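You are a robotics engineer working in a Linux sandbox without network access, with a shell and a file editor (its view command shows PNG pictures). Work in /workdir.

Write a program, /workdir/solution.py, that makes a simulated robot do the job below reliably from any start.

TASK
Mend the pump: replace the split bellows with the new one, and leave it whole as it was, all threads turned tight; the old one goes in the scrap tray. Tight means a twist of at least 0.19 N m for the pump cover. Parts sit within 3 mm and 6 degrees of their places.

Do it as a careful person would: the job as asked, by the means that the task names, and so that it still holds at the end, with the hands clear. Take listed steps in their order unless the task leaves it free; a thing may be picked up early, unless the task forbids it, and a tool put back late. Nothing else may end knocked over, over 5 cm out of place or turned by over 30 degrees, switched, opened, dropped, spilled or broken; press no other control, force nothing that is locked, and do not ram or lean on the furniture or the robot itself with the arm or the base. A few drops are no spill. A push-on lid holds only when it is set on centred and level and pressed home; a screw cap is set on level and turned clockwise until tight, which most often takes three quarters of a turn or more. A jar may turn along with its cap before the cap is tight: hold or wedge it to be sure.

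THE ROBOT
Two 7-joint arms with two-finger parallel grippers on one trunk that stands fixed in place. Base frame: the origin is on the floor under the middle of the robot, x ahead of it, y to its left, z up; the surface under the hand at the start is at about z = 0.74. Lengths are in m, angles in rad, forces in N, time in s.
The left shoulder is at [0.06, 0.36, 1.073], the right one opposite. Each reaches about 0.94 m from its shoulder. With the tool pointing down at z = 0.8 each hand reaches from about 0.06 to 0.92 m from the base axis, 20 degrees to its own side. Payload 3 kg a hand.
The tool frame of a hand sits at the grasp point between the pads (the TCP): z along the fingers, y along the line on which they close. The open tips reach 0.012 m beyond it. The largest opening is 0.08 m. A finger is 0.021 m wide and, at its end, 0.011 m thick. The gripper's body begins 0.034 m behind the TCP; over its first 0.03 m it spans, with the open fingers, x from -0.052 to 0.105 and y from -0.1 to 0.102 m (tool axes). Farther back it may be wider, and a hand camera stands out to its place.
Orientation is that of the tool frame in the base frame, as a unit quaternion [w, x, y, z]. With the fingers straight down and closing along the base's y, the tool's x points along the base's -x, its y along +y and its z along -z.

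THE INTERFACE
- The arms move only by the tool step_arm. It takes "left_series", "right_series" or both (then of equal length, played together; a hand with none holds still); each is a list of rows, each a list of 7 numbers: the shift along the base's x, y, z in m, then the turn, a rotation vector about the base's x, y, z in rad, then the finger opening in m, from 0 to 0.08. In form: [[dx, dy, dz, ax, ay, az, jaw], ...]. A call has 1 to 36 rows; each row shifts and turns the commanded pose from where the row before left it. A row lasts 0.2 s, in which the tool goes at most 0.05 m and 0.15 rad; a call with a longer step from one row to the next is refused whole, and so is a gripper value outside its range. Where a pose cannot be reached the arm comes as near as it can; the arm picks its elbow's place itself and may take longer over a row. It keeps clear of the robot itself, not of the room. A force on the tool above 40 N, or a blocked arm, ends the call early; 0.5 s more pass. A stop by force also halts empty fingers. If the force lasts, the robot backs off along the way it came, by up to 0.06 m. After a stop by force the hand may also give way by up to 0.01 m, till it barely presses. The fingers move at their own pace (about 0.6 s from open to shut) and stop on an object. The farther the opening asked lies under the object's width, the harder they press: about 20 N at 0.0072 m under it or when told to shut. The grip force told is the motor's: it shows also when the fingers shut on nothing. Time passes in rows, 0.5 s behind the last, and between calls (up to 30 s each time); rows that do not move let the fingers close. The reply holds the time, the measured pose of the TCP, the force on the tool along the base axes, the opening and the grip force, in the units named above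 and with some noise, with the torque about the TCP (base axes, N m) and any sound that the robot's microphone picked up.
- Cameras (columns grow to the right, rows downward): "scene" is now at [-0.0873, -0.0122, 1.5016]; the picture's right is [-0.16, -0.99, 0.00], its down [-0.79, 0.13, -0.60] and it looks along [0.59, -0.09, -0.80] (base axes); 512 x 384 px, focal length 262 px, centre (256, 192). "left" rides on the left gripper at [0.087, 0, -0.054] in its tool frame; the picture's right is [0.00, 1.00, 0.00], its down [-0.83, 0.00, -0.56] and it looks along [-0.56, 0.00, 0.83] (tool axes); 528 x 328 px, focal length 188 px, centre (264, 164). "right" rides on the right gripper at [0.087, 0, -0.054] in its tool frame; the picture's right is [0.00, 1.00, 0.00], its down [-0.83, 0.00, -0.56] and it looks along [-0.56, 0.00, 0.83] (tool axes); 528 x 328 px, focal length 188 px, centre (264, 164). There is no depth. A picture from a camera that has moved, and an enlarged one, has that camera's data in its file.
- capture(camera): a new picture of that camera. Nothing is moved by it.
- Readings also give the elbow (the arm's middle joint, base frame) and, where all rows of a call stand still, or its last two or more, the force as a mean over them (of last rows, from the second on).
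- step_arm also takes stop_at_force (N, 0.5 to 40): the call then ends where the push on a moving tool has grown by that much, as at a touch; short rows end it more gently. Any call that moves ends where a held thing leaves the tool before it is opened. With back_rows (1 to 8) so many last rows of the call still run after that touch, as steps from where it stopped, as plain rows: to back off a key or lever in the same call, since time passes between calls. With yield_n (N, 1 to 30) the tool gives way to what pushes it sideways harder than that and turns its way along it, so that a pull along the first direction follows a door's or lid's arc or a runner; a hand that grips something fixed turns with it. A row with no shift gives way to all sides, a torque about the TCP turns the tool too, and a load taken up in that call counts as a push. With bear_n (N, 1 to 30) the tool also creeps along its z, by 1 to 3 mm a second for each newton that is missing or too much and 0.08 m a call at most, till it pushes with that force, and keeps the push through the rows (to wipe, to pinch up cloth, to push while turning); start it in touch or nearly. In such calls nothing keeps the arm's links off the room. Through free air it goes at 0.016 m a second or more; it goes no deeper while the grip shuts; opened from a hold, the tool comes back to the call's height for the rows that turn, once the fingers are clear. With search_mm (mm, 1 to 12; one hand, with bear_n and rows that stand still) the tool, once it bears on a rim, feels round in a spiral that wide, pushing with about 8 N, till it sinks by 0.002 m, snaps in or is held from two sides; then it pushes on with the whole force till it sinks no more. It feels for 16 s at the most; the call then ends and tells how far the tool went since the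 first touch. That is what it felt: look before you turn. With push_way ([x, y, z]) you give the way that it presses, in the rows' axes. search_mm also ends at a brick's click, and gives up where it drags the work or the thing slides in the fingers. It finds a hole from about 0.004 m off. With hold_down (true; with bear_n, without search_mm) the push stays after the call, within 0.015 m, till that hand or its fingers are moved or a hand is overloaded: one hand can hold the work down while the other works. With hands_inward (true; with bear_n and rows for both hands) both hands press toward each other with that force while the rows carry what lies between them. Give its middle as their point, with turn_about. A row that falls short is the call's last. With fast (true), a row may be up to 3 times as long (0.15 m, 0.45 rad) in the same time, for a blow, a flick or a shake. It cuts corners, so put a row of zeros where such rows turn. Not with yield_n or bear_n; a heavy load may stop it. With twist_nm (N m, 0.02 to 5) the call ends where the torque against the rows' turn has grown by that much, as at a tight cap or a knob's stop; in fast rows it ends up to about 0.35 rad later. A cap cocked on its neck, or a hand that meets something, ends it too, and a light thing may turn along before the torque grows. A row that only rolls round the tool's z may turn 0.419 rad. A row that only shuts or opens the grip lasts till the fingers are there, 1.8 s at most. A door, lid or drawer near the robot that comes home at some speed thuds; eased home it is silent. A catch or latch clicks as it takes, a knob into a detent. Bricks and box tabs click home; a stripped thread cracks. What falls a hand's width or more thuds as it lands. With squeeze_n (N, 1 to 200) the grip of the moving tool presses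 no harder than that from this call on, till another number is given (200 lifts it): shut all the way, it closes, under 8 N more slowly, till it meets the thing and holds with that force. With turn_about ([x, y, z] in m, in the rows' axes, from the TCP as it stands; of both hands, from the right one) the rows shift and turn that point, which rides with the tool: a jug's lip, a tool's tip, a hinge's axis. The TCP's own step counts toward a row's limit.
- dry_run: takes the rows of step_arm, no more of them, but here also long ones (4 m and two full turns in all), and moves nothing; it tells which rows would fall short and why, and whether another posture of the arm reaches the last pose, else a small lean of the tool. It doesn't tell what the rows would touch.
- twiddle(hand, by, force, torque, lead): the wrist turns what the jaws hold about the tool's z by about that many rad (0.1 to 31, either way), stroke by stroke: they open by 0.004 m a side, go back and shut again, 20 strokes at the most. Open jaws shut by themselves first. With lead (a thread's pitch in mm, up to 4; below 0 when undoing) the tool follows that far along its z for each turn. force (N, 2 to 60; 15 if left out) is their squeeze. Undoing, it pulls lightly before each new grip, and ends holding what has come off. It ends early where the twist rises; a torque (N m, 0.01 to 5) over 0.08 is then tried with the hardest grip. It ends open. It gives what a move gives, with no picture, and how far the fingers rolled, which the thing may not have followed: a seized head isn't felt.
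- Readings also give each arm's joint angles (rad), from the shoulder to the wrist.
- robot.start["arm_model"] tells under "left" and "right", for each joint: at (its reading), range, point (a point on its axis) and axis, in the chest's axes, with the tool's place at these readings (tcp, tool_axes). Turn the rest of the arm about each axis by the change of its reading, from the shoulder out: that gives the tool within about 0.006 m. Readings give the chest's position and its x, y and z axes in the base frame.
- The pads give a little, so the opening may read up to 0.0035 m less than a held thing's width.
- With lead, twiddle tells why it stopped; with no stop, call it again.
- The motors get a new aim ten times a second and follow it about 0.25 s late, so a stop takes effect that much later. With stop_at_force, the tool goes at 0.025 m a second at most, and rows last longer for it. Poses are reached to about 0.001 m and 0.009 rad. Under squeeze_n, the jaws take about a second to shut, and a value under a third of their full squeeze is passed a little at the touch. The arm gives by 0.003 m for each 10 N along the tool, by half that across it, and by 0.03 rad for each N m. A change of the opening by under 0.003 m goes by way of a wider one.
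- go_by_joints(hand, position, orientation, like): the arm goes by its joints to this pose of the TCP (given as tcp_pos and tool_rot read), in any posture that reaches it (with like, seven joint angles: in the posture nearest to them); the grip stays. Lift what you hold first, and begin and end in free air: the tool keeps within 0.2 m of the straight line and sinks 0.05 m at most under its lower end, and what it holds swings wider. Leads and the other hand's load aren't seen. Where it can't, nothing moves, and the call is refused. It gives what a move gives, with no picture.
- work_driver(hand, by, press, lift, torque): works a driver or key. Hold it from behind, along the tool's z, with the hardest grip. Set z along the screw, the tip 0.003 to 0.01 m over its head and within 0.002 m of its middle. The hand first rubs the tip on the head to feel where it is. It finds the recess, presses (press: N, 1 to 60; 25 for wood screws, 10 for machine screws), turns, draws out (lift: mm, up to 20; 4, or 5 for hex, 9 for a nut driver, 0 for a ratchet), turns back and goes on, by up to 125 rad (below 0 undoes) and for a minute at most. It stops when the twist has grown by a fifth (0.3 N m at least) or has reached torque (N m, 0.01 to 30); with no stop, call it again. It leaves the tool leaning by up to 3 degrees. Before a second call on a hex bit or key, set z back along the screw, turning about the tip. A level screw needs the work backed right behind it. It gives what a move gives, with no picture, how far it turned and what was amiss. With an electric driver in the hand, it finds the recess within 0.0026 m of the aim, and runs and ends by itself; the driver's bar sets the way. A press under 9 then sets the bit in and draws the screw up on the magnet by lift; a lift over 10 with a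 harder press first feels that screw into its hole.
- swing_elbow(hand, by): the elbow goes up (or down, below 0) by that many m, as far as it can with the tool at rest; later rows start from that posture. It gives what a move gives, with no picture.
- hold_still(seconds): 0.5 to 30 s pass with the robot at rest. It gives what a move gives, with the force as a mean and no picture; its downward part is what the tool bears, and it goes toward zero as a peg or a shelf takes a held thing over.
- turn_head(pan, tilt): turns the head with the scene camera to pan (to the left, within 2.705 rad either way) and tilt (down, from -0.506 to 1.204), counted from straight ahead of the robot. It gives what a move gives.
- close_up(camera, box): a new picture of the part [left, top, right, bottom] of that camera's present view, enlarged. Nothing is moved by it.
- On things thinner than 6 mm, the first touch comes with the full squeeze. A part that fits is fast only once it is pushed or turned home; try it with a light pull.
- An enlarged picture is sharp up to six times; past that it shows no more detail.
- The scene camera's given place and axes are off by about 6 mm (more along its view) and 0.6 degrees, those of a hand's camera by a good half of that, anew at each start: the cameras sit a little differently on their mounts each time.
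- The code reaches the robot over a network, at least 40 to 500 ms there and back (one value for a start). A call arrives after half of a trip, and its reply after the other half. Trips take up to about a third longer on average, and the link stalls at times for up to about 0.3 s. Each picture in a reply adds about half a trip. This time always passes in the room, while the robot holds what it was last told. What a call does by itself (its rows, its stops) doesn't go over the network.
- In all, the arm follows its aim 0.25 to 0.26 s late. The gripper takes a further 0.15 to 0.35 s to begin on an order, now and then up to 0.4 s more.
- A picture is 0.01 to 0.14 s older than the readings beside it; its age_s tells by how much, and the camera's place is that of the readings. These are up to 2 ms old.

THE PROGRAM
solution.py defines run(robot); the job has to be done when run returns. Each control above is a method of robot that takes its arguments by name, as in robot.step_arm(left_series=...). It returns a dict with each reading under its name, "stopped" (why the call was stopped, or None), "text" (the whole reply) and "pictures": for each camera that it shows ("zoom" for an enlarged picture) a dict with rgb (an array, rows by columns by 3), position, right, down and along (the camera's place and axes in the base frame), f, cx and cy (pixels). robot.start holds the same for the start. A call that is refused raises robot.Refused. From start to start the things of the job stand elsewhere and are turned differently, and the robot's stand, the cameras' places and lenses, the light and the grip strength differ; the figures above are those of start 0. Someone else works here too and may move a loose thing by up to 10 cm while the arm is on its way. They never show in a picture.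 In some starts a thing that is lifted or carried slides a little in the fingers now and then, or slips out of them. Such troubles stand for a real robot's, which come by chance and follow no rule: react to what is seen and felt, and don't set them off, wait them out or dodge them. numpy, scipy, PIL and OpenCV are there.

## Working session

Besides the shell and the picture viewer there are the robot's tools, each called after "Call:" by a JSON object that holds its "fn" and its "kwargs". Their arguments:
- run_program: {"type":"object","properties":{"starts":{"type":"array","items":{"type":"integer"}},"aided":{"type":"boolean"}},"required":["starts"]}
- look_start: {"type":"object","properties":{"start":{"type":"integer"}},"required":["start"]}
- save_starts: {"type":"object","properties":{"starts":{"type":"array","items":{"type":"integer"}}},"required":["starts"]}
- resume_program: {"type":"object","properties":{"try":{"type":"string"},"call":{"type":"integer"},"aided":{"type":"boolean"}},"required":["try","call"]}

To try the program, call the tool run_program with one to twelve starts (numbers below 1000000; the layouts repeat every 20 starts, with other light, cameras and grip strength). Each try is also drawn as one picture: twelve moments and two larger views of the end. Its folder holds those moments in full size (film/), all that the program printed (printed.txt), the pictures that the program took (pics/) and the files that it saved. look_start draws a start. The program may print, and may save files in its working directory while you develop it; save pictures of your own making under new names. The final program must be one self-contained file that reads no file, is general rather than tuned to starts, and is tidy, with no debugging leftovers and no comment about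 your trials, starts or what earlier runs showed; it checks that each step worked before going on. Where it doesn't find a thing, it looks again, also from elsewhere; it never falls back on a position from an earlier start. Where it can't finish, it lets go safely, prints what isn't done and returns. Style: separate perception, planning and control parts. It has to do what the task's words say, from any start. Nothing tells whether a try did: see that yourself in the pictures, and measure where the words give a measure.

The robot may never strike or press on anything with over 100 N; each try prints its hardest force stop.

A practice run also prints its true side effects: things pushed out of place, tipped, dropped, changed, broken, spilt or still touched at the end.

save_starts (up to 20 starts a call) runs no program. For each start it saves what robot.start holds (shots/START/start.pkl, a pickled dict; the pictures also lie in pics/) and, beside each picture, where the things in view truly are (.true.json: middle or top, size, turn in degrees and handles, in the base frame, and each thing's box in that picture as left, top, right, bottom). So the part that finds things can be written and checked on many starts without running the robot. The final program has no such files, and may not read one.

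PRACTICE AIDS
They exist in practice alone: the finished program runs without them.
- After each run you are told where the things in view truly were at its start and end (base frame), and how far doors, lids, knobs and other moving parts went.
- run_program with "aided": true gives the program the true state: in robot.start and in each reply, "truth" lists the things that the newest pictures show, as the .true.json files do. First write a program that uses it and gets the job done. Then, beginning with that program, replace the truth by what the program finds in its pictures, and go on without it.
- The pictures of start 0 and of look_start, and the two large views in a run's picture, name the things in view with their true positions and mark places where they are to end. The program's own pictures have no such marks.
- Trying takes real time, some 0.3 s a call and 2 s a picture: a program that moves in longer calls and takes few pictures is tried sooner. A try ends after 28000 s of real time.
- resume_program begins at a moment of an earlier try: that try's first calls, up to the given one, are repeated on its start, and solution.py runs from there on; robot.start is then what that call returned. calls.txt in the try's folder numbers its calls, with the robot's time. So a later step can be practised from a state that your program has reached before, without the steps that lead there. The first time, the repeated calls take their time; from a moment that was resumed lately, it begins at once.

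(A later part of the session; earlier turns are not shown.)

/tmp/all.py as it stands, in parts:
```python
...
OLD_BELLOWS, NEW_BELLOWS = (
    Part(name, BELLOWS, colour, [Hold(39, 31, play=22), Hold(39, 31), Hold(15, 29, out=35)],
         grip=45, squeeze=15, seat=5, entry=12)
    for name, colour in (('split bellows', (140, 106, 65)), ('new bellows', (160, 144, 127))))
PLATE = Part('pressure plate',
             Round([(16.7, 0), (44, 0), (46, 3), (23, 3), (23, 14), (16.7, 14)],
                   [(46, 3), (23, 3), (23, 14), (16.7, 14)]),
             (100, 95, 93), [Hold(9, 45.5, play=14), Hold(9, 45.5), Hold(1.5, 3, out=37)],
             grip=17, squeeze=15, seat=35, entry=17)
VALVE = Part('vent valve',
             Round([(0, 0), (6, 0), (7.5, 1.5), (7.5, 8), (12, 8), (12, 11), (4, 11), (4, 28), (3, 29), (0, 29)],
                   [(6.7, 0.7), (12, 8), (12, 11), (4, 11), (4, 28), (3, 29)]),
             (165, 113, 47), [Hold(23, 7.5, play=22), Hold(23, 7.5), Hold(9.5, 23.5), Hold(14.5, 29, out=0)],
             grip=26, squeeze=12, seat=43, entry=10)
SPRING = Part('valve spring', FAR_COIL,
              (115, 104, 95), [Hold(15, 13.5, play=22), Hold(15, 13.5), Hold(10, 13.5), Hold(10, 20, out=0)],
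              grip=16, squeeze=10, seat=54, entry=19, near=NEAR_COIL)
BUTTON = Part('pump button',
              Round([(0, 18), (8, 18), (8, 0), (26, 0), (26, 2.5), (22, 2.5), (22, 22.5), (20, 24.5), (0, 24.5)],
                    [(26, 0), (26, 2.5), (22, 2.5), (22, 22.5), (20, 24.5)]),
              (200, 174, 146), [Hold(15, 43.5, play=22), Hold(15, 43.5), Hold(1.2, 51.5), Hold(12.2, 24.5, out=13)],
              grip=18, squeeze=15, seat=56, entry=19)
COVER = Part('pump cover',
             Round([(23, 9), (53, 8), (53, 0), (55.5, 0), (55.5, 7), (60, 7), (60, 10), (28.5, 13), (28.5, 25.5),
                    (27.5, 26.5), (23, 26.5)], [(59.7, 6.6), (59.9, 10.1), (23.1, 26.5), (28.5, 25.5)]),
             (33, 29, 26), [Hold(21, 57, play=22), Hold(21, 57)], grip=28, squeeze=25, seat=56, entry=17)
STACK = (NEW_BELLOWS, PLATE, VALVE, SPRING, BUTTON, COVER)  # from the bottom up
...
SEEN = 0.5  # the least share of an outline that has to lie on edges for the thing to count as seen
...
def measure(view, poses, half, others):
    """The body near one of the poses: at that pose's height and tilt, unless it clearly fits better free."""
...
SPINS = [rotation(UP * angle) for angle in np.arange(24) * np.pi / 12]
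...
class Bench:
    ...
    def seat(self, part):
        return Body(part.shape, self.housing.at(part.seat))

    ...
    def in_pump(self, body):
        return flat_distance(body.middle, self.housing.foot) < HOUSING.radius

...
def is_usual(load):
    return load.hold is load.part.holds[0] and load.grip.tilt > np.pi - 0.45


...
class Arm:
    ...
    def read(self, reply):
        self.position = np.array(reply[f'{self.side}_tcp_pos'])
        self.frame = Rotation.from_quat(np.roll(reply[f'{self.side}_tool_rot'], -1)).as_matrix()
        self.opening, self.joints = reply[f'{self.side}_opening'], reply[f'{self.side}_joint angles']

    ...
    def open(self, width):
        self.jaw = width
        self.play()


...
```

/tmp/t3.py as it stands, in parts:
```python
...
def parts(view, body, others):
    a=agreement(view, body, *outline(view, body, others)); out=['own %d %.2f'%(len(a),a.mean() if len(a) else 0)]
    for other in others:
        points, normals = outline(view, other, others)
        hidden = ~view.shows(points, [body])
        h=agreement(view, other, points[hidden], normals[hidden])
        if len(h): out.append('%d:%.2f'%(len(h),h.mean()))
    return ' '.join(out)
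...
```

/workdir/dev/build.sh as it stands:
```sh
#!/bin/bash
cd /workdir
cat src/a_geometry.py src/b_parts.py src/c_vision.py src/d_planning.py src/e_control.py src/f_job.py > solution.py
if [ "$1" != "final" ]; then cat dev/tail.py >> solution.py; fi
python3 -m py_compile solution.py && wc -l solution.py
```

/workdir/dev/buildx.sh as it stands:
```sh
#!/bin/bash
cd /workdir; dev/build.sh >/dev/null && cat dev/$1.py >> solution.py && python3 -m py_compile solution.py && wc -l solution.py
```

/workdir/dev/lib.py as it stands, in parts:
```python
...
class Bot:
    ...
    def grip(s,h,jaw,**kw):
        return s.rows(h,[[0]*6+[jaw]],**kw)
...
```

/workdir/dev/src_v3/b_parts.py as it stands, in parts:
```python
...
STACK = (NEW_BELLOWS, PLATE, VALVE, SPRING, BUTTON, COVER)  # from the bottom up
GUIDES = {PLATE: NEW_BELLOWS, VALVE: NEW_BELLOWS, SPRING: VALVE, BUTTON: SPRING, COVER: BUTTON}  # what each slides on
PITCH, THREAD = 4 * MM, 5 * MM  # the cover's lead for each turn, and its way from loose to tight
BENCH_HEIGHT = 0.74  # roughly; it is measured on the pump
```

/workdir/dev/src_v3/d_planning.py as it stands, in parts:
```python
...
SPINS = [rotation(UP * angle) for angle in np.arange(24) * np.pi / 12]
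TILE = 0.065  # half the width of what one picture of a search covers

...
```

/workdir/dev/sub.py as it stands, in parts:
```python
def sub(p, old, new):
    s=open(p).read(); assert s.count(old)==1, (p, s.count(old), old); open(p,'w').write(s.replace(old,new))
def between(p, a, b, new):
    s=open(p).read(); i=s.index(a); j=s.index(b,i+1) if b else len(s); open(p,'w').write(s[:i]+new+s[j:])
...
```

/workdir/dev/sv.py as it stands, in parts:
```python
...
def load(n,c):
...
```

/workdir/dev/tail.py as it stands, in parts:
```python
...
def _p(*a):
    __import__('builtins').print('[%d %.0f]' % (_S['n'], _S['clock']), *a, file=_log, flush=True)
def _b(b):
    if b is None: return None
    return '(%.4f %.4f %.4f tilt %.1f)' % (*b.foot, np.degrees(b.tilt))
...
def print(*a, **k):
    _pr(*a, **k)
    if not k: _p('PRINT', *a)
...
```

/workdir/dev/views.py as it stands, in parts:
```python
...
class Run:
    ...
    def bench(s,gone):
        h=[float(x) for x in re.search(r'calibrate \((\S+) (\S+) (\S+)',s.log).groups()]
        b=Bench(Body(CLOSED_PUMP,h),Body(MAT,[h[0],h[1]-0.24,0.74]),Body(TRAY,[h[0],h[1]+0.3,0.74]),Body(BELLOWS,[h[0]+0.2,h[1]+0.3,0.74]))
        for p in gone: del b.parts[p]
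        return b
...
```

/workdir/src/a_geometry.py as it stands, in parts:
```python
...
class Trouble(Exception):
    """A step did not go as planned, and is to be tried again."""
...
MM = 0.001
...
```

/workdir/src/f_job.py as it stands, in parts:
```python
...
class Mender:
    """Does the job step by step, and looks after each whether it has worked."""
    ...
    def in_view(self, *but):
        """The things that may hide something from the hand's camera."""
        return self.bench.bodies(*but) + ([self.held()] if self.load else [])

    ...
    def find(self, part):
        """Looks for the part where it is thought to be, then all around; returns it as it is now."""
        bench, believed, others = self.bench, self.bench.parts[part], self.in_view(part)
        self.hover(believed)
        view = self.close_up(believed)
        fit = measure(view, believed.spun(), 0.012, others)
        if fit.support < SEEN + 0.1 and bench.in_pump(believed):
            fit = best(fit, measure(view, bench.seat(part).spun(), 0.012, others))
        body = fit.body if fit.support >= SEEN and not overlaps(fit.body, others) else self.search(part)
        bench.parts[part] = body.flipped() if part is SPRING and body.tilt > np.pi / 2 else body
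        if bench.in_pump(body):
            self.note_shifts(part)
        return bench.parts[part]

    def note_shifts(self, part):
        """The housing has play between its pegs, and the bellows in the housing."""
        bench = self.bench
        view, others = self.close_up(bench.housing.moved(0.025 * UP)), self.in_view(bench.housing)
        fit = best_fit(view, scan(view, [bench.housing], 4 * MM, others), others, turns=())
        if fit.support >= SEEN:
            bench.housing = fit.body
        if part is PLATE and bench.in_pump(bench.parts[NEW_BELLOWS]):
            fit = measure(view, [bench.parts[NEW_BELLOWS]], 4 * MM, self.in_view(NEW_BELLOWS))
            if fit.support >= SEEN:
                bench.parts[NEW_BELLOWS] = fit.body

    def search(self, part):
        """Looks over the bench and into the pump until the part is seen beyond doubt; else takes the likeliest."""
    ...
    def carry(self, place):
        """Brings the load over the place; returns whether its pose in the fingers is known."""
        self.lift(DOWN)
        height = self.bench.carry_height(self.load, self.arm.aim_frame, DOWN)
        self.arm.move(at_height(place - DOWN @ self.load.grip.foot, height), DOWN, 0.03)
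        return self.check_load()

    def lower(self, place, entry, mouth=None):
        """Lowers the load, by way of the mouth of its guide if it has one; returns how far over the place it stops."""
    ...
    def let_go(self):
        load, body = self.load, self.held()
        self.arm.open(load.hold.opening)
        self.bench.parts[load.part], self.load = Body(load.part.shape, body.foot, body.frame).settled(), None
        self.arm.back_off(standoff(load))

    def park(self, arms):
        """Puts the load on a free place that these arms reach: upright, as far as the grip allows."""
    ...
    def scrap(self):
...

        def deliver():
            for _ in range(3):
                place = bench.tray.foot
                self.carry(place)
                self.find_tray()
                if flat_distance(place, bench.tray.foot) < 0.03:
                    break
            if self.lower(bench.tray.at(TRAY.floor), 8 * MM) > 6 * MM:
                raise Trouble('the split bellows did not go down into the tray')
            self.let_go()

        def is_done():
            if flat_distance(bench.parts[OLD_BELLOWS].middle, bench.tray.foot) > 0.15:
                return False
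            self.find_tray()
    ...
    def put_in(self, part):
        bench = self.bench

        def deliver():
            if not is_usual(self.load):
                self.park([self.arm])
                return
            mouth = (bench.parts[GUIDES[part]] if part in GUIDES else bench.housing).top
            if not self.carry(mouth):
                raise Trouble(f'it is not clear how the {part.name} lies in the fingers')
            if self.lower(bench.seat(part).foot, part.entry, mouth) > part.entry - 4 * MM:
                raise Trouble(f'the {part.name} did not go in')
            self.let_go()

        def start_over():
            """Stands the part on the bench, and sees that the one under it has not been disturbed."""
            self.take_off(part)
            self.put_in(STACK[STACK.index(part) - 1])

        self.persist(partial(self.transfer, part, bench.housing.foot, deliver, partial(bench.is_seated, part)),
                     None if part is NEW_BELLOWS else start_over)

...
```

```bash
cd /workdir; cat dev/sub.py; cat > /tmp/p.py <<'EOF'
exec(open('/workdir/dev/sub.py').read())
sub(B,"""GUIDES = {PLATE: NEW_BELLOWS, VALVE: NEW_BELLOWS, SPRING: VALVE, BUTTON: SPRING, COVER: BUTTON}  # what each slides on
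""","""UNDER = dict(zip(STACK[1:], STACK))
""")
sub(J,"""        if bench.in_pump(body):
            self.note_shifts(part)
""","""        if bench.in_pump(body):
            self.find_housing()
""")
sub(J,"""    def note_shifts(self, part):
        \"\"\"The housing has play between its pegs, and the bellows in the housing.\"\"\"
""","""    def find_housing(self):
        \"\"\"It has some play between its pegs.\"\"\"
""")
sub(J,"""        if part is PLATE and bench.in_pump(bench.parts[NEW_BELLOWS]):
            fit = measure(view, [bench.parts[NEW_BELLOWS]], 4 * MM, self.in_view(NEW_BELLOWS))
            if fit.support >= SEEN:
                bench.parts[NEW_BELLOWS] = fit.body
""","")
between(J,"""        def deliver():
            if not is_usual(self.load):""","""        def start_over():""","""        def deliver():
            centre = (bench.parts[UNDER[part]] if part in UNDER else bench.housing).top
            for mouth in centre + PROBES:
                if not is_usual(self.load):
                    self.park([self.arm])
                    return
                if not self.carry(mouth):
                    raise Trouble(f'it is not clear how the {part.name} lies in the fingers')
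                if self.lower(bench.seat(part).foot, part.entry, mouth) < part.entry - 4 * MM:
                    self.let_go()
                    return
            raise Trouble(f'the {part.name} did not go in')

""")
sub(J,"self.put_in(STACK[STACK.index(part) - 1])","self.put_in(UNDER[part])")
sub(J,"None if part is NEW_BELLOWS else start_over)","start_over if part in UNDER else None)")
sub(P,"""TILE = 0.065""","""PROBES = np.array([0 * X, 0 * X] + [spin @ X * 2.2 * MM for spin in SPINS[::4]])  # where a part feels for its way in
TILE = 0.065""")
EOF
python3 /tmp/p.py; grep -n "def put_in" -A 28 src/f_job.py
```

```text
def sub(p, old, new):
    s=open(p).read(); assert s.count(old)==1, (p, s.count(old), old); open(p,'w').write(s.replace(old,new))
def between(p, a, b, new):
    s=open(p).read(); i=s.index(a); j=s.index(b,i+1) if b else len(s); open(p,'w').write(s[:i]+new+s[j:])
G='src/a_geometry.py'; B='src/b_parts.py'; V='src/c_vision.py'; P='src/d_planning.py'; C='src/e_control.py'; J='src/f_job.py'; T='dev/tail.py'
394:    def put_in(self, part):
395-        bench = self.bench
396-
397-        def deliver():
398-            centre = (bench.parts[UNDER[part]] if part in UNDER else bench.housing).top
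399-            for mouth in centre + PROBES:
400-                if not is_usual(self.load):
401-                    self.park([self.arm])
402-                    return
403-                if not self.carry(mouth):
404-                    raise Trouble(f'it is not clear how the {part.name} lies in the fingers')
405-                if self.lower(bench.seat(part).foot, part.entry, mouth) < part.entry - 4 * MM:
406-                    self.let_go()
407-                    return
408-            raise Trouble(f'the {part.name} did not go in')
409-
410-        def start_over():
411-            """Stands the part on the bench, and sees that the one under it has not been disturbed."""
412-            self.take_off(part)
413-            self.put_in(UNDER[part])
414-
415-        self.persist(partial(self.transfer, part, bench.housing.foot, deliver, partial(bench.is_seated, part)),
416-                     start_over if part in UNDER else None)
417-
418-    def stroke(self, turn, **options):
419-        """Takes the cover by its collar and turns it along its thread; returns the turn made and why it stopped."""
420-        arm, cover, hold = self.arm, self.bench.parts[COVER], COVER.holds[0]
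421-        arm.move(cover.at(COVER.grip))
422-        arm.settle(cover.at(COVER.grip), 0.7 * MM)
```

```bash
cd /workdir; cat > dev/x_bias.py <<'EOF'

# DEV: a staged error in the mouth's place
PROBES = PROBES + np.array([0.0030, 0.0022, 0])
_low = Mender.lower
def _low2(s, place, entry, mouth=None):
    _p('   LOWER place', np.round(place, 4), 'mouth', None if mouth is None else np.round((mouth - place)[:2] * 1000, 1), 'grip', _b(s.load.grip), np.round(s.load.grip.axis, 3))
    return _low(s, place, entry, mouth)
Mender.lower = _low2
EOF
dev/buildx.sh x_bias
```

```text
1746 solution.py
```

Call:
{"fn": "run_program", "kwargs": {"starts": [3,10], "aided": true}}

```text
start 3: the program ran to its end; ended at 1876 s after 1134 calls; force stops 0; side effects: none; picture: runs/046_start3/film.png
truly, at the start (base frame, m): new bellows middle [0.702, 0.114, 0.763], turned 7.0 degrees; pump button middle [0.63, -0.07, 0.818], turned -90.0 degrees; pump cover middle [0.63, -0.07, 0.814], turned -90.0 degrees; scrap tray top [0.56, 0.207, 0.744], turned -98.0 degrees; pump lid housing middle [0.62, -0.07, 0.779], turned -90.0 degrees; scrap tray middle [0.56, 0.207, 0.755], turned -98.0 degrees
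truly, at the end (base frame, m): new bellows middle [0.633, -0.068, 0.778], turned 7.0 degrees; pressure plate middle [0.634, -0.069, 0.792], turned -89.0 degrees; vent valve middle [0.633, -0.068, 0.807], turned -83.0 degrees; valve spring middle [0.634, -0.067, 0.814], turned -141.0 degrees; pump button middle [0.636, -0.065, 0.824], turned -171.0 degrees; pump cover middle [0.711, -0.359, 0.753], turned 65.0 degrees; split bellows middle [0.561, 0.207, 0.767], turned -89.0 degrees; scrap tray top [0.56, 0.207, 0.744], turned -98.0 degrees; spare stopper middle [0.6, -0.6, 0.755], turned 90.0 degrees; cream spares box left inner wall middle [0.607, -0.722, 0.741], turned to 0.0 degrees (shut 90.0, open 0.0); scrap tray middle [0.56, 0.207, 0.755], turned -98.0 degrees; cream spares box left wall top middle [0.607, -0.754, 0.741], turned to 0.0 degrees (shut 90.0, open 0.0)
truly, parts that move: cream spares box left inner wall turns from 90 (shut) to 0 (open) degrees: 0 at the start, 0 to 0 on the way, 0 at the end; cream spares box left wall top turns from 90 (shut) to 0 (open) degrees: 0 at the start, 0 to 0 on the way, 0 at the end; cream spares box left front ear turns from 90 (shut) to 0 (open) degrees: -0 at the start, -0 to -0 on the way, -0 at the end; cream spares box left back ear turns from 90 (shut) to 0 (open) degrees: 0 at the start, 0 to 0 on the way, 0 at the end; cream spares box left outer wall turns from 90 (shut) to 0 (open) degrees: -0 at the start, -0 to -0 on the way, -0 at the end; cream spares box left lid wing turns from 90 (shut) to 0 (open) degrees: 0 at the start, 0 to 0 on the way, 0 at the end
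Gave up: 8 attempts were in vain. Not done: put the pump button in; put the pump cover in; screw the cover tight; see that the split bellows still lies in the tray.

start 10: the program ran to its end; ended at 2028 s after 1304 calls; force stops 0; side effects: none; picture: runs/046_start10/film.png
truly, at the start (base frame, m): new bellows middle [0.745, 0.129, 0.763], turned 73.0 degrees; pump button middle [0.63, -0.07, 0.818], turned -90.0 degrees; pump cover middle [0.63, -0.07, 0.814], turned -90.0 degrees; scrap tray top [0.547, 0.102, 0.744], turned -168.0 degrees; scrap tray middle [0.547, 0.102, 0.755], turned -168.0 degrees; pump lid housing middle [0.62, -0.07, 0.779], turned -90.0 degrees
truly, at the end (base frame, m): new bellows middle [0.628, -0.068, 0.778], turned 73.0 degrees; pressure plate middle [0.627, -0.067, 0.792], turned -89.0 degrees; vent valve middle [0.628, -0.068, 0.807], turned -87.0 degrees; valve spring middle [0.629, -0.067, 0.814], turned -72.0 degrees; pump button middle [0.634, -0.065, 0.825], turned 164.0 degrees; pump cover middle [0.709, -0.37, 0.753], turned 65.0 degrees; split bellows middle [0.547, 0.102, 0.767], turned -90.0 degrees; scrap tray top [0.547, 0.102, 0.744], turned -168.0 degrees; spare stopper middle [0.6, -0.6, 0.755], turned 90.0 degrees; cream spares box left inner wall middle [0.607, -0.722, 0.741], turned to 0.0 degrees (shut 90.0, open 0.0); cream spares box left wall top middle [0.607, -0.754, 0.741], turned to 0.0 degrees (shut 90.0, open 0.0); cream spares box left front ear middle [0.524, -0.797, 0.741], turned to -0.0 degrees (shut 90.0, open 0.0)
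truly, parts that move: cream spares box left inner wall turns from 90 (shut) to 0 (open) degrees: 0 at the start, 0 to 0 on the way, 0 at the end; cream spares box left wall top turns from 90 (shut) to 0 (open) degrees: 0 at the start, 0 to 0 on the way, 0 at the end; cream spares box left front ear turns from 90 (shut) to 0 (open) degrees: -0 at the start, -0 to -0 on the way, -0 at the end; cream spares box left back ear turns from 90 (shut) to 0 (open) degrees: 0 at the start, 0 to 0 on the way, 0 at the end; cream spares box left outer wall turns from 90 (shut) to 0 (open) degrees: -0 at the start, -0 to -0 on the way, -0 at the end; cream spares box left lid wing turns from 90 (shut) to 0 (open) degrees: 0 at the start, 0 to 0 on the way, 0 at the end
Once more: the valve spring did not go in.
Once more: the right arm does not reach [ 0.537 -0.309  0.786].
Gave up: 8 attempts were in vain. Not done: put the pump button in; put the pump cover in; screw the cover tight; see that the split bellows still lies in the tray.
```

```bash
cd /workdir; for r in 046_start3 046_start10; do echo == $r; awk '/PUT_IN new bellows/{f=1} f' runs/$r/log.txt | grep -E "PUT_IN|LOWER p|-> lower|-> find|PRINT" | sed -e 's/grip.*//' -e "s/'rot'.*//" | cut -c1-150 | head -90 ; done
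```

```text
== 046_start3
[205 335] PUT_IN new bellows right
[220 362]    -> find ([0.702, 0.115, 0.7627], 'tilt 0', ('truth', [0.702, 0.114, 0.763], 0))
[229 380]    LOWER place [ 0.6319 -0.0695  0.7547] mouth [3.  2.2] 
[238 394]    -> lower ('gap 0.5', 'off', [0.0, -0.1], 'tilt 0', 
[243 398]    -> find ([0.632, -0.0692, 0.778], 'tilt 0', ('truth', [0.631, -0.07, 0.778], 0))
[243 398] PUT_IN pressure plate left
[248 413]    -> find ([0.5722, -0.3791, 0.7474], 'tilt 0', ('truth', [0.572, -0.379, 0.747], 0))
[258 426]    LOWER place [ 0.6321 -0.069   0.7847] mouth [2.9 2. ] 
[263 433]    -> lower ('gap 16.8', 'off', [2.9, 1.6], 'tilt 0', 
[267 436]    LOWER place [ 0.6321 -0.069   0.7847] mouth [2.9 2. ] 
[274 445]    -> lower ('gap 16.3', 'off', [3.3, 1.9], 'tilt 0', 
[278 448]    LOWER place [ 0.6321 -0.069   0.7847] mouth [5.1 2. ] 
[283 455]    -> lower ('gap 16.8', 'off', [4.6, 1.9], 'tilt 0', 
[287 458]    LOWER place [ 0.6321 -0.069   0.7847] mouth [4.  3.9] 
[292 465]    -> lower ('gap 16.7', 'off', [3.7, 3.6], 'tilt 0', 
[296 468]    LOWER place [ 0.6321 -0.069   0.7847] mouth [1.8 3.9] 
[301 475]    -> lower ('gap 16.7', 'off', [1.1, 4.1], 'tilt 0', 
[305 478]    LOWER place [ 0.6321 -0.069   0.7847] mouth [0.7 2. ] 
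[312 487]    -> lower ('gap 16.6', 'off', [1.0, 2.8], 'tilt 0', 
[316 490]    LOWER place [ 0.6321 -0.069   0.7847] mouth [1.8 0.1] 
[326 504]    -> lower ('gap 0.8', 'off', [0.8, 1.0], 'tilt 0', 
[331 508]    -> find ([0.6325, -0.0681, 0.7924], 'tilt 0', ('truth', [0.632, -0.068, 0.792], 0))
[331 508] PUT_IN vent valve right
[333 513]    -> find ([0.6416, -0.2595, 0.7548], 'tilt 0', ('truth', [0.641, -0.26, 0.754], 0))
[342 527]    LOWER place [ 0.6318 -0.0695  0.7927] mouth [3.7 3.6] 
[350 537]    -> lower ('gap 7.4', 'off', [3.2, 3.6], 'tilt 0', 
[354 540]    LOWER place [ 0.6318 -0.0695  0.7927] mouth [3.7 3.6] 
[359 548]    -> lower ('gap 7.1', 'off', [2.7, 3.5], 'tilt 0', 
[363 551]    LOWER place [ 0.6318 -0.0695  0.7927] mouth [5.9 3.6] 
[369 559]    -> lower ('gap 8.9', 'off', [5.4, 4.1], 'tilt 0', 
[373 562]    LOWER place [ 0.6318 -0.0695  0.7927] mouth [4.8 5.5] 
[378 569]    -> lower ('gap 8.6', 'off', [5.1, 5.5], 'tilt 0', 
[382 572]    LOWER place [ 0.6318 -0.0695  0.7927] mouth [2.6 5.5] 
[389 582]    -> lower ('gap 8.9', 'off', [3.7, 6.3], 'tilt 0', 
[393 585]    LOWER place [ 0.6318 -0.0695  0.7927] mouth [1.5 3.6] 
[403 598]    -> lower ('gap 0.9', 'off', [0.1, 0.3], 'tilt 0', 
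[408 602]    -> find ([0.6317, -0.0693, 0.8081], 'tilt 0', ('truth', [0.632, -0.069, 0.807], 0))
[408 602] PUT_IN valve spring right
[410 606]    -> find ([0.571, -0.2795, 0.7501], 'tilt 0', ('truth', [0.571, -0.28, 0.75], 0))
[421 628]    LOWER place [ 0.6321 -0.0691  0.8037] mouth [2.7 2. ] 
[427 637]    -> lower ('gap 18.9', 'off', [3.1, 2.4], 'tilt 0', 
[431 640]    LOWER place [ 0.6321 -0.0691  0.8037] mouth [2.7 2. ] 
[439 650]    -> lower ('gap 18.7', 'off', [3.3, 1.5], 'tilt 0', 
[443 653]    LOWER place [ 0.6321 -0.0691  0.8037] mouth [4.9 2. ] 
[448 661]    -> lower ('gap 18.7', 'off', [4.6, 2.0], 'tilt 0', 
[452 664]    LOWER place [ 0.6321 -0.0691  0.8037] mouth [3.8 4. ] 
[458 672]    -> lower ('gap 18.5', 'off', [4.8, 4.1], 'tilt 0', 
[462 675]    LOWER place [ 0.6321 -0.0691  0.8037] mouth [1.6 4. ] 
[467 683]    -> lower ('gap 18.6', 'off', [2.4, 3.4], 'tilt 0', 
[471 686]    LOWER place [ 0.6321 -0.0691  0.8037] mouth [0.5 2. ] 
[481 700]    -> lower ('gap 0.7', 'off', [0.8, 1.2], 'tilt 0', 
[486 704]    -> find ([0.6323, -0.0682, 0.8144], 'tilt 0', ('truth', [0.632, -0.068, 0.814], 0))
[486 704] PUT_IN pump button right
[488 708]    -> find ([0.7319, -0.2394, 0.7529], 'tilt 0', ('truth', [0.732, -0.239, 0.752], 0))
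[500 725]    LOWER place [ 0.6319 -0.0694  0.8057] mouth [3.4 3.5] 
[505 733]    -> lower ('gap 12.5', 'off', [3.4, 2.9], 'tilt 0', 
[523 784]    -> find ([0.6359, -0.0668, 0.8245], 'tilt 31', ('truth', [0.636, -0.067, 0.824], 31))
[526 796]    -> find ([0.6362, -0.0669, 0.8245], 'tilt 31', ('truth', [0.636, -0.067, 0.824], 31))
[540 816]    LOWER place [ 0.7322 -0.2392  0.7397] mouth None 
[553 836]    -> lower ('gap 1.0', 'off', [0.7, 0.1], 'tilt 0', 
[557 840]    -> find ([0.7328, -0.2389, 0.7528], 'tilt 0', ('truth', [0.733, -0.239, 0.752], 0))
[557 840] PUT_IN valve spring right
[561 845]    -> find ([0.6324, -0.0678, 0.8144], 'tilt 0', ('truth', [0.633, -0.068, 0.814], 0))
[563 849]    -> find ([0.7329, -0.2389, 0.7528], 'tilt 0', ('truth', [0.733, -0.239, 0.752], 0))
[575 866]    LOWER place [ 0.632  -0.0693  0.8057] mouth [3.4 3.7] 
[581 877]    -> lower ('gap 12.9', 'off', [3.6, 3.5], 'tilt 0', 
[599 930]    -> find ([0.6385, -0.0651, 0.8254], 'tilt 38', ('truth', [0.638, -0.065, 0.825], 38))
[602 942]    -> find ([0.6383, -0.0653, 0.8254], 'tilt 38', ('truth', [0.638, -0.065, 0.825], 38))
[620 964]    LOWER place [ 0.7319 -0.2391  0.7397] mouth None 
[629 979]    -> lower ('gap 1.3', 'off', [0.2, 0.4], 'tilt 0', 
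[634 985]    -> find ([0.7323, -0.2385, 0.7532], 'tilt 0', ('truth', [0.732, -0.239, 0.752], 0))
[634 985] PUT_IN valve spring right
[638 989]    -> find ([0.6324, -0.0668, 0.8144], 'tilt 0', ('truth', [0.633, -0.067, 0.814], 0))
[651 1013]    LOWER place [ 0.6319 -0.0693  0.8037] mouth [2.8 2.2] 
[658 1023]    -> lower ('gap 17.8', 'off', [2.9, 2.3], 'tilt 0', 
[662 1026]    LOWER place [ 0.6319 -0.0693  0.8037] mouth [2.8 2.2] 
[668 1035]    -> lower ('gap 17.4', 'off', [3.4, 3.1], 'tilt 0', 
[672 1038]    LOWER place [ 0.6319 -0.0693  0.8037] mouth [5.  2.2] 
[677 1045]    -> lower ('gap 18.7', 'off', [5.2, 2.1], 'tilt 0', 
[681 1048]    LOWER place [ 0.6319 -0.0693  0.8037] mouth [3.9 4.1] 
[686 1055]    -> lower ('gap 18.3', 'off', [4.0, 4.0], 'tilt 0', 
[690 1060]    LOWER place [ 0.6319 -0.0693  0.8037] mouth [1.7 4.1] 
[698 1071]    -> lower ('gap 18.5', 'off', [1.2, 4.4], 'tilt 0', 
[702 1074]    LOWER place [ 0.6319 -0.0693  0.8037] mouth [0.6 2.2] 
[710 1086]    -> lower ('gap 0.6', 'off', [-0.5, -0.4], 'tilt 0', 
[715 1090]    -> find ([0.6323, -0.0698, 0.8144], 'tilt 0', ('truth', [0.632, -0.07, 0.814], 0))
[717 1094]    -> find ([0.7325, -0.2386, 0.7532], 'tilt 0', ('truth', [0.732, -0.239, 0.752], 0))
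[727 1109]    LOWER place [ 0.6322 -0.0692  0.8057] mouth [3.1 1.6] 
[731 1116]    -> lower ('gap 12.8', 'off', [3.4, 1.8], 'tilt 0', 
[749 1167]    -> find ([0.6378, -0.0657, 0.8257], 'tilt 41', ('truth', [0.638, -0.066, 0.825], 41))
== 046_start10
[199 304] PUT_IN new bellows right
[214 329]    -> find ([0.7445, 0.1289, 0.7632], 'tilt 0', ('truth', [0.745, 0.129, 0.763], 0))
[223 347]    LOWER place [ 0.6278 -0.0694  0.7552] mouth [3.  2.2] 
[234 361]    -> lower ('gap -0.1', 'off', [-0.0, -0.1], 'tilt 0', 
[239 365]    -> find ([0.6277, -0.0695, 0.778], 'tilt 0', ('truth', [0.628, -0.069, 0.778], 0))
[239 365] PUT_IN pressure plate left
[244 380]    -> find ([0.5679, -0.3799, 0.7471], 'tilt 0', ('truth', [0.568, -0.38, 0.747], 0))
[255 394]    LOWER place [ 0.628  -0.0695  0.7852] mouth [2.8 2.2] 
[260 400]    -> lower ('gap 15.8', 'off', [2.7, 1.8], 'tilt 0', 
[264 403]    LOWER place [ 0.628  -0.0695  0.7852] mouth [2.8 2.2] 
[269 409]    -> lower ('gap 15.6', 'off', [3.5, 1.8], 'tilt 0', 
[273 412]    LOWER place [ 0.628  -0.0695  0.7852] mouth [5.  2.2] 
[278 418]    -> lower ('gap 16.0', 'off', [4.6, 2.1], 'tilt 0', 
[282 421]    LOWER place [ 0.628  -0.0695  0.7852] mouth [3.9 4.1] 
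[288 428]    -> lower ('gap 16.1', 'off', [3.4, 4.3], 'tilt 0', 
[292 431]    LOWER place [ 0.628  -0.0695  0.7852] mouth [1.7 4.1] 
[297 438]    -> lower ('gap 16.0', 'off', [1.9, 3.4], 'tilt 0', 
[301 440]    LOWER place [ 0.628  -0.0695  0.7852] mouth [0.6 2.2] 
[309 451]    -> lower ('gap -0.1', 'off', [0.2, -0.2], 'tilt 0', 
[314 455]    -> find ([0.6269, -0.0697, 0.7927], 'tilt 0', ('truth', [0.628, -0.07, 0.792], 0))
[314 455] PUT_IN vent valve right
[316 459]    -> find ([0.6373, -0.2683, 0.7544], 'tilt 0', ('truth', [0.637, -0.268, 0.754], 0))
[328 476]    LOWER place [ 0.6277 -0.0692  0.7932] mouth [2.2 1.8] 
[333 482]    -> lower ('gap 5.7', 'off', [2.2, 1.9], 'tilt 0', 
[338 486]    -> find ([0.6287, -0.0692, 0.8068], 'tilt 0', ('truth', [0.628, -0.069, 0.807], 0))
[338 486] PUT_IN valve spring right
[340 490]    -> find ([0.5674, -0.2785, 0.75], 'tilt 0', ('truth', [0.568, -0.279, 0.75], 0))
[352 509]    LOWER place [ 0.628  -0.0696  0.8042] mouth [3.8 2.7] 
[358 516]    -> lower ('gap 17.9', 'off', [4.0, 3.3], 'tilt 0', 
[362 519]    LOWER place [ 0.628  -0.0696  0.8042] mouth [3.8 2.7] 
[368 527]    -> lower ('gap 17.8', 'off', [4.4, 3.1], 'tilt 0', 
[372 530]    LOWER place [ 0.628  -0.0696  0.8042] mouth [6.  2.7] 
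[377 536]    -> lower ('gap 17.8', 'off', [5.5, 3.4], 'tilt 0', 
[381 539]    LOWER place [ 0.628  -0.0696  0.8042] mouth [4.9 4.6] 
[389 548]    -> lower ('gap 17.5', 'off', [5.1, 4.2], 'tilt 0', 
[393 551]    LOWER place [ 0.628  -0.0696  0.8042] mouth [2.7 4.6] 
[399 559]    -> lower ('gap 18.0', 'off', [2.4, 4.9], 'tilt 0', 
[403 562]    LOWER place [ 0.628  -0.0696  0.8042] mouth [1.6 2.7] 
[410 571]    -> lower ('gap 16.1', 'off', [1.1, 3.1], 'tilt 0', 
[414 574]    LOWER place [ 0.628  -0.0696  0.8042] mouth [2.7 0.8] 
[422 583]    -> lower ('gap 18.0', 'off', [3.3, 0.8], 'tilt 0', 
[426 586]    LOWER place [ 0.628  -0.0696  0.8042] mouth [4.9 0.8] 
[432 594]    -> lower ('gap 18.0', 'off', [4.8, 1.0], 'tilt 0', 
[432 594] PRINT Once more: the valve spring did not go in.
[438 599]    LOWER place [ 0.568  -0.2796  0.7402] mouth None 
[446 612]    -> lower ('gap -0.3', 'off', [-0.8, -0.7], 'tilt 0', 
[451 617]    -> find ([0.5669, -0.2799, 0.7499], 'tilt 0', ('truth', [0.567, -0.28, 0.75], 0))
[451 617] PUT_IN vent valve right
[455 621]    -> find ([0.6299, -0.0671, 0.8068], 'tilt 0', ('truth', [0.629, -0.067, 0.807], 0))
[467 638]    LOWER place [ 0.6279 -0.0694  0.7932] mouth [2.  1.9] 
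[478 651]    -> lower ('gap -0.1', 'off', [-0.7, -0.2], 'tilt 0', 
[483 654]    -> find ([0.6272, -0.0693, 0.8075], 'tilt 0', ('truth', [0.627, -0.07, 0.807], 0))
[485 658]    -> find ([0.5669, -0.2801, 0.7499], 'tilt 0', ('truth', [0.567, -0.28, 0.75], 0))
[495 675]    LOWER place [ 0.6279 -0.0692  0.8042] mouth [2.2 2.1] 
[500 681]    -> lower ('gap 17.9', 'off', [1.6, 2.2], 'tilt 0', 
[504 684]    LOWER place [ 0.6279 -0.0692  0.8042] mouth [2.2 2.1] 
[510 691]    -> lower ('gap 18.0', 'off', [2.8, 2.0], 'tilt 0', 
[514 694]    LOWER place [ 0.6279 -0.0692  0.8042] mouth [4.4 2.1] 
[520 702]    -> lower ('gap 18.0', 'off', [5.0, 2.7], 'tilt 0', 
[524 704]    LOWER place [ 0.6279 -0.0692  0.8042] mouth [3.3 4. ] 
[529 711]    -> lower ('gap 18.1', 'off', [3.3, 4.3], 'tilt 0', 
[533 714]    LOWER place [ 0.6279 -0.0692  0.8042] mouth [1.1 4. ] 
[539 721]    -> lower ('gap 18.1', 'off', [2.0, 4.0], 'tilt 0', 
[543 724]    LOWER place [ 0.6279 -0.0692  0.8042] mouth [0.  2.1] 
[550 734]    -> lower ('gap -0.2', 'off', [1.0, 1.4], 'tilt 0', 
[555 738]    -> find ([0.6283, -0.0677, 0.8142], 'tilt 0', ('truth', [0.629, -0.068, 0.814], 0))
[555 738] PUT_IN pump button right
[557 742]    -> find ([0.7262, -0.2489, 0.7523], 'tilt 0', ('truth', [0.727, -0.249, 0.752], 0))
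[568 758]    LOWER place [ 0.628  -0.0695  0.8062] mouth [3.4 3.9] 
[575 768]    -> lower ('gap 11.9', 'off', [3.3, 4.5], 'tilt 0', 
[597 824]    -> find ([0.6326, -0.0629, 0.825], 'tilt 39', ('truth', [0.633, -0.063, 0.825], 39))
[600 836]    -> find ([0.6327, -0.0629, 0.825], 'tilt 39', ('truth', [0.633, -0.063, 0.825], 39))
[615 857]    LOWER place [ 0.7279 -0.2494  0.7402] mouth None 
[625 872]    -> lower ('gap 0.3', 'off', [-0.7, -0.1], 'tilt 0', 
[629 876]    -> find ([0.7271, -0.2495, 0.7526], 'tilt 0', ('truth', [0.727, -0.25, 0.752], 0))
[629 876] PUT_IN valve spring right
[633 880]    -> find ([0.6283, -0.068, 0.8142], 'tilt 0', ('truth', [0.629, -0.068, 0.814], 0))
[635 884]    -> find ([0.7271, -0.2495, 0.7526], 'tilt 0', ('truth', [0.727, -0.25, 0.752], 0))
[646 899]    LOWER place [ 0.6279 -0.0693  0.8062] mouth [3.4 3.5] 
[652 907]    -> lower ('gap 11.8', 'off', [4.0, 3.9], 'tilt 0', 
[664 950]    -> find ([0.6305, -0.0692, 0.8248], 'tilt 32', ('truth', [0.631, -0.069, 0.824], 32))
[667 962]    -> find ([0.6306, -0.0691, 0.8248], 'tilt 32', ('truth', [0.631, -0.069, 0.824], 32))
[680 980]    LOWER place [ 0.7279 -0.2492  0.7402] mouth None 
[686 992]    -> lower ('gap 0.1', 'off', [-0.5, -0.0], 'tilt 0', 
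[690 996]    -> find ([0.727, -0.2491, 0.7524], 'tilt 0', ('truth', [0.727, -0.249, 0.752], 0))
[690 996] PUT_IN valve spring right
[694 1000]    -> find ([0.6246, -0.0692, 0.818], 'tilt 1', ('truth', [0.628, -0.069, 0.814], 0))
[709 1026]    LOWER place [ 0.6278 -0.0692  0.8042] mouth [2.4 2.1] 
[714 1032]    -> lower ('gap 18.3', 'off', [2.6, 2.0], 'tilt 0', 
[718 1038]    LOWER place [ 0.6278 -0.0692  0.8042] mouth [2.4 2.1] 
```

```bash
cd /workdir; python3 - <<'EOF'
import glob,re,collections,numpy as np
G=collections.defaultdict(list)
for f in sorted(glob.glob('runs/0[234]*/log.txt')):
    if '046_' in f or '045_' in f: continue
    part=None;park=False
    L=open(f).read().split('\n')
    for i,l in enumerate(L):
        m=re.search(r'\] PICK (.*) (left|right)',l)
        if m: part=m.group(1);park=False
        if '] PARK' in l: park=True
        m=re.search(r"-> lower \('gap (\S+)', 'off', \[(\S+), (\S+)\]",l)
        if m and part and not park and part!='split bellows':
            nxt=next((x for x in L[i:i+60] if '-> find' in x),'')
            G[part].append((float(m.group(1)),float(m.group(2)),float(m.group(3)),f[5:-8],nxt[-75:]))
for p,v in G.items():
    g=np.array([x[0] for x in v]); print(p,len(g),np.percentile(g,[0,10,50,90,100]).round(1))
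    for x in v:
        if x[0]>2.5: print('     ',x)
EOF
```

```text
new bellows 46 [-0.6  0.1  0.4  0.9  1.6]
pressure plate 42 [-0.2  0.   0.5  0.8  1.1]
vent valve 42 [-0.2 -0.2  0.2  0.7  5.6]
      (5.2, 0.8, 0.9, '021_start8', "([0.4813, -0.3184, 0.7549], 'tilt 0', ('truth', [0.481, -0.319, 0.754], 0))")
      (5.6, 0.8, 0.9, '027_start5', "[328 550]    -> find ([0.5322, -0.1203, 0.8062], 'tilt 0', None)")
valve spring 42 [-2.4 -0.5 -0.   0.4 16. ]
      (16.0, 2.5, 0.8, '042_start22', " ([0.3678, -0.2786, 0.7503], 'tilt 0', ('truth', [0.368, -0.279, 0.75], 0))")
pump button 37 [-0.3 -0.2  0.3  0.7 11.5]
      (11.5, -0.1, 2.8, '024_start2', "[326 490]    -> find ([0.4303, -0.0675, 0.8181], 'tilt 0', None)")
pump cover 37 [-0.2 -0.   0.3  0.6  2.6]
      (2.6, -0.9, 1.4, '024_start6', "[372 618]    -> find ([0.5279, -0.0676, 0.82], 'tilt 1', None)")
```

```bash
cd /workdir; cat > /tmp/p.py <<'EOF'
exec(open('/workdir/dev/sub.py').read())
sub(J,"part.entry, mouth) < part.entry - 4 * MM:","part.entry, mouth) < 5 * MM:")
EOF
python3 /tmp/p.py; cat > dev/x_bias.py <<'EOF'

# DEV: a staged error in the mouth's place
ATTEMPTS = 3
_P = PROBES
_pi = Mender.put_in
def _pi2(s, part):
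    global PROBES
    PROBES = _P + np.array([0.0030, 0.0012, 0]) * (part in (BUTTON, COVER)) * (1.3 if part is COVER else 1)
    return _pi(s, part)
Mender.put_in = _pi2
_low = Mender.lower
def _low2(s, place, entry, mouth=None):
    _p('   LOWER place', np.round(place, 4), 'mouth', None if mouth is None else np.round((mouth - place)[:2] * 1000, 1), 'grip', _b(s.load.grip), np.round(s.load.grip.axis, 3))
    return _low(s, place, entry, mouth)
Mender.lower = _low2
EOF
dev/buildx.sh x_bias
```

```text
1753 solution.py
```

Call:
{"fn": "run_program", "kwargs": {"starts": [3,10], "aided": true}}

```text
start 3: the program ran to its end; ended at 694 s after 434 calls; force stops 0; side effects: none; picture: runs/047_start3/film.png
truly, at the start (base frame, m): new bellows middle [0.702, 0.114, 0.763], turned 7.0 degrees; pump button middle [0.63, -0.07, 0.818], turned -90.0 degrees; pump cover middle [0.63, -0.07, 0.814], turned -90.0 degrees; scrap tray top [0.56, 0.207, 0.744], turned -98.0 degrees; pump lid housing middle [0.62, -0.07, 0.779], turned -90.0 degrees; scrap tray middle [0.56, 0.207, 0.755], turned -98.0 degrees
truly, at the end (base frame, m): new bellows middle [0.633, -0.069, 0.778], turned 7.0 degrees; pump button middle [0.632, -0.07, 0.818], turned -90.0 degrees; pump cover middle [0.631, -0.07, 0.814], turned -16.0 degrees; split bellows middle [0.557, 0.208, 0.767], turned -90.0 degrees; scrap tray top [0.56, 0.207, 0.744], turned -98.0 degrees; spare stopper middle [0.6, -0.6, 0.755], turned 90.0 degrees; cream spares box left inner wall middle [0.607, -0.722, 0.741], turned to 0.0 degrees (shut 90.0, open 0.0); scrap tray middle [0.56, 0.207, 0.755], turned -98.0 degrees; cream spares box left wall top middle [0.607, -0.754, 0.741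], turned to 0.0 degrees (shut 90.0, open 0.0); cream spares box left front ear middle [0.524, -0.797, 0.741], turned to -0.0 degrees (shut 90.0, open 0.0)
truly, parts that move: cream spares box left inner wall turns from 90 (shut) to 0 (open) degrees: 0 at the start, 0 to 0 on the way, 0 at the end; cream spares box left wall top turns from 90 (shut) to 0 (open) degrees: 0 at the start, 0 to 0 on the way, 0 at the end; cream spares box left front ear turns from 90 (shut) to 0 (open) degrees: -0 at the start, -0 to -0 on the way, -0 at the end; cream spares box left back ear turns from 90 (shut) to 0 (open) degrees: 0 at the start, 0 to 0 on the way, 0 at the end; cream spares box left outer wall turns from 90 (shut) to 0 (open) degrees: -0 at the start, -0 to -0 on the way, -0 at the end; cream spares box left lid wing turns from 90 (shut) to 0 (open) degrees: 0 at the start, 0 to 0 on the way, 0 at the end
The pump is mended.

start 10: the program ran to its end; ended at 686 s after 475 calls; force stops 0; side effects: none; picture: runs/047_start10/film.png
truly, at the start (base frame, m): new bellows middle [0.745, 0.129, 0.763], turned 73.0 degrees; pump button middle [0.63, -0.07, 0.818], turned -90.0 degrees; pump cover middle [0.63, -0.07, 0.814], turned -90.0 degrees; scrap tray top [0.547, 0.102, 0.744], turned -168.0 degrees; scrap tray middle [0.547, 0.102, 0.755], turned -168.0 degrees; pump lid housing middle [0.62, -0.07, 0.779], turned -90.0 degrees
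truly, at the end (base frame, m): new bellows middle [0.63, -0.069, 0.778], turned 73.0 degrees; pump button middle [0.629, -0.071, 0.818], turned -92.0 degrees; pump cover middle [0.628, -0.07, 0.814], turned -23.0 degrees; split bellows middle [0.547, 0.101, 0.767], turned -90.0 degrees; scrap tray top [0.547, 0.102, 0.744], turned -168.0 degrees; spare stopper middle [0.6, -0.6, 0.755], turned 90.0 degrees; cream spares box left inner wall middle [0.607, -0.722, 0.741], turned to 0.0 degrees (shut 90.0, open 0.0); cream spares box left wall top middle [0.607, -0.754, 0.741], turned to 0.0 degrees (shut 90.0, open 0.0); cream spares box left front ear middle [0.524, -0.797, 0.741], turned to -0.0 degrees (shut 90.0, open 0.0)
truly, parts that move: cream spares box left inner wall turns from 90 (shut) to 0 (open) degrees: 0 at the start, 0 to 0 on the way, 0 at the end; cream spares box left wall top turns from 90 (shut) to 0 (open) degrees: 0 at the start, 0 to 0 on the way, 0 at the end; cream spares box left front ear turns from 90 (shut) to 0 (open) degrees: -0 at the start, -0 to -0 on the way, -0 at the end; cream spares box left back ear turns from 90 (shut) to 0 (open) degrees: 0 at the start, 0 to 0 on the way, 0 at the end; cream spares box left outer wall turns from 90 (shut) to 0 (open) degrees: -0 at the start, -0 to -0 on the way, -0 at the end; cream spares box left lid wing turns from 90 (shut) to 0 (open) degrees: 0 at the start, 0 to 0 on the way, 0 at the end
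The pump is mended.
```

```bash
cd /workdir; for r in 047_start3 047_start10; do echo == $r; awk '/PUT_IN new bellows/{f=1} f' runs/$r/log.txt | grep -E "PUT_IN|LOWER p|-> lower|PRINT|-> find.*0\.[78][0-9]*\], .tilt" | sed -e 's/grip.*//' -e "s/'rot'.*//" | cut -c1-150 | grep -v "0.7[456][0-9]*\], 'tilt" | head -60 ; done
```

```text
== 047_start3
[209 341] PUT_IN new bellows right
[235 390]    LOWER place [ 0.6325 -0.0696  0.7545] mouth [0. 0.] 
[242 402]    -> lower ('gap 1.4', 'off', [0.3, -0.0], 'tilt 0', 
[247 405]    -> find ([0.6328, -0.0694, 0.7789], 'tilt 0', ('truth', [0.632, -0.07, 0.778], 0))
[247 405] PUT_IN pressure plate left
[262 434]    LOWER place [ 0.6328 -0.0693  0.7845] mouth [-0.  -0.1] 
[270 445]    -> lower ('gap 1.0', 'off', [0.8, -0.1], 'tilt 0', 
[275 449]    -> find ([0.6332, -0.0691, 0.7925], 'tilt 0', ('truth', [0.633, -0.069, 0.792], 0))
[275 449] PUT_IN vent valve right
[288 470]    LOWER place [ 0.6325 -0.0694  0.7925] mouth [0.7 0.2] 
[294 479]    -> lower ('gap 0.7', 'off', [0.8, 0.5], 'tilt 0', 
[299 483]    -> find ([0.6329, -0.0686, 0.8077], 'tilt 0', ('truth', [0.633, -0.069, 0.807], 0))
[299 483] PUT_IN valve spring right
[311 506]    LOWER place [ 0.6326 -0.0694  0.8035] mouth [0.3 0.8] 
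[319 518]    -> lower ('gap 0.7', 'off', [0.3, -1.1], 'tilt 0', 
[324 522]    -> find ([0.632, -0.07, 0.8141], 'tilt 0', ('truth', [0.632, -0.07, 0.814], 0))
[324 522] PUT_IN pump button right
[338 543]    LOWER place [ 0.6327 -0.0695  0.8055] mouth [2.3 0.7] 
[344 552]    -> lower ('gap 12.9', 'off', [2.4, 1.2], 'tilt 0', 
[348 555]    LOWER place [ 0.6327 -0.0695  0.8055] mouth [2.3 0.7] 
[355 566]    -> lower ('gap 0.9', 'off', [0.2, 0.9], 'tilt 0', 
[360 570]    -> find ([0.6332, -0.0686, 0.8185], 'tilt 0', ('truth', [0.633, -0.068, 0.818], 0))
[360 570] PUT_IN pump cover right
[374 594]    LOWER place [ 0.6328 -0.0697  0.8055] mouth [4.3 2.7] 
[382 606]    -> lower ('gap 0.6', 'off', [-0.1, 0.2], 'tilt 0', 
[387 609]    -> find ([0.6323, -0.0696, 0.8192], 'tilt 0', ('truth', [0.632, -0.07, 0.819], 0))
[390 613]    -> find ([0.6325, -0.0698, 0.8192], 'tilt 0', ('truth', [0.632, -0.07, 0.819], 0))
[427 678]    -> find ([0.6316, -0.0702, 0.8142], 'tilt 0', ('truth', [0.631, -0.07, 0.814], 0))
[430 683] PRINT The pump is mended.
== 047_start10
[206 311] PUT_IN new bellows right
[231 358]    LOWER place [ 0.6292 -0.07    0.7558] mouth [0. 0.] 
[237 367]    -> lower ('gap -0.1', 'off', [0.0, -0.5], 'tilt 0', 
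[242 371]    -> find ([0.6291, -0.0702, 0.7787], 'tilt 0', ('truth', [0.629, -0.07, 0.778], 0))
[242 371] PUT_IN pressure plate left
[258 400]    LOWER place [ 0.6299 -0.0699  0.7858] mouth [-0.8 -0.2] 
[263 408]    -> lower ('gap 0.2', 'off', [-0.1, -0.1], 'tilt 0', 
[268 412]    -> find ([0.6297, -0.0696, 0.7929], 'tilt 0', ('truth', [0.63, -0.07, 0.792], 0))
[268 412] PUT_IN vent valve right
[280 430]    LOWER place [ 0.6296 -0.0695  0.7938] mouth [ 0.1 -0.1] 
[286 438]    -> lower ('gap -0.3', 'off', [-0.3, -0.5], 'tilt 0', 
[291 442]    -> find ([0.6291, -0.0701, 0.8079], 'tilt 0', ('truth', [0.629, -0.07, 0.807], 0))
[291 442] PUT_IN valve spring right
[305 466]    LOWER place [ 0.6294 -0.0699  0.8048] mouth [-0.3 -0.1] 
[314 478]    -> lower ('gap -0.3', 'off', [0.6, 0.1], 'tilt 0', 
[319 481]    -> find ([0.63, -0.0693, 0.8144], 'tilt 0', ('truth', [0.631, -0.07, 0.814], 0))
[319 481] PUT_IN pump button right
[333 502]    LOWER place [ 0.6295 -0.0695  0.8068] mouth [3.6 1.4] 
[340 511]    -> lower ('gap 11.9', 'off', [3.3, 0.9], 'tilt 0', 
[344 514]    LOWER place [ 0.6295 -0.0695  0.8068] mouth [3.6 1.4] 
[352 524]    -> lower ('gap 12.0', 'off', [3.8, 1.7], 'tilt 0', 
[356 526]    LOWER place [ 0.6295 -0.0695  0.8068] mouth [5.8 1.4] 
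[363 535]    -> lower ('gap 11.9', 'off', [6.2, 1.4], 'tilt 0', 
[367 538]    LOWER place [ 0.6295 -0.0695  0.8068] mouth [4.7 3.3] 
[372 545]    -> lower ('gap 12.1', 'off', [4.7, 3.3], 'tilt 0', 
[376 548]    LOWER place [ 0.6295 -0.0695  0.8068] mouth [2.5 3.3] 
[384 558]    -> lower ('gap 11.9', 'off', [3.2, 3.6], 'tilt 0', 
[388 560]    LOWER place [ 0.6295 -0.0695  0.8068] mouth [1.4 1.4] 
[397 572]    -> lower ('gap 0.1', 'off', [-0.0, -0.0], 'tilt 0', 
[402 576]    -> find ([0.6292, -0.0694, 0.8191], 'tilt 0', ('truth', [0.63, -0.07, 0.818], 0))
[402 576] PUT_IN pump cover right
[418 599]    LOWER place [ 0.6296 -0.0697  0.8068] mouth [3.5 1.8] 
[425 609]    -> lower ('gap 0.0', 'off', [0.1, 0.4], 'tilt 0', 
[430 612]    -> find ([0.6292, -0.069, 0.82], 'tilt 0', ('truth', [0.63, -0.069, 0.819], 0))
[433 615]    -> find ([0.6292, -0.069, 0.82], 'tilt 0', ('truth', [0.63, -0.069, 0.819], 0))
[468 674]    -> find ([0.6277, -0.0696, 0.815], 'tilt 0', ('truth', [0.628, -0.07, 0.814], 0))
[471 677] PRINT The pump is mended.
```

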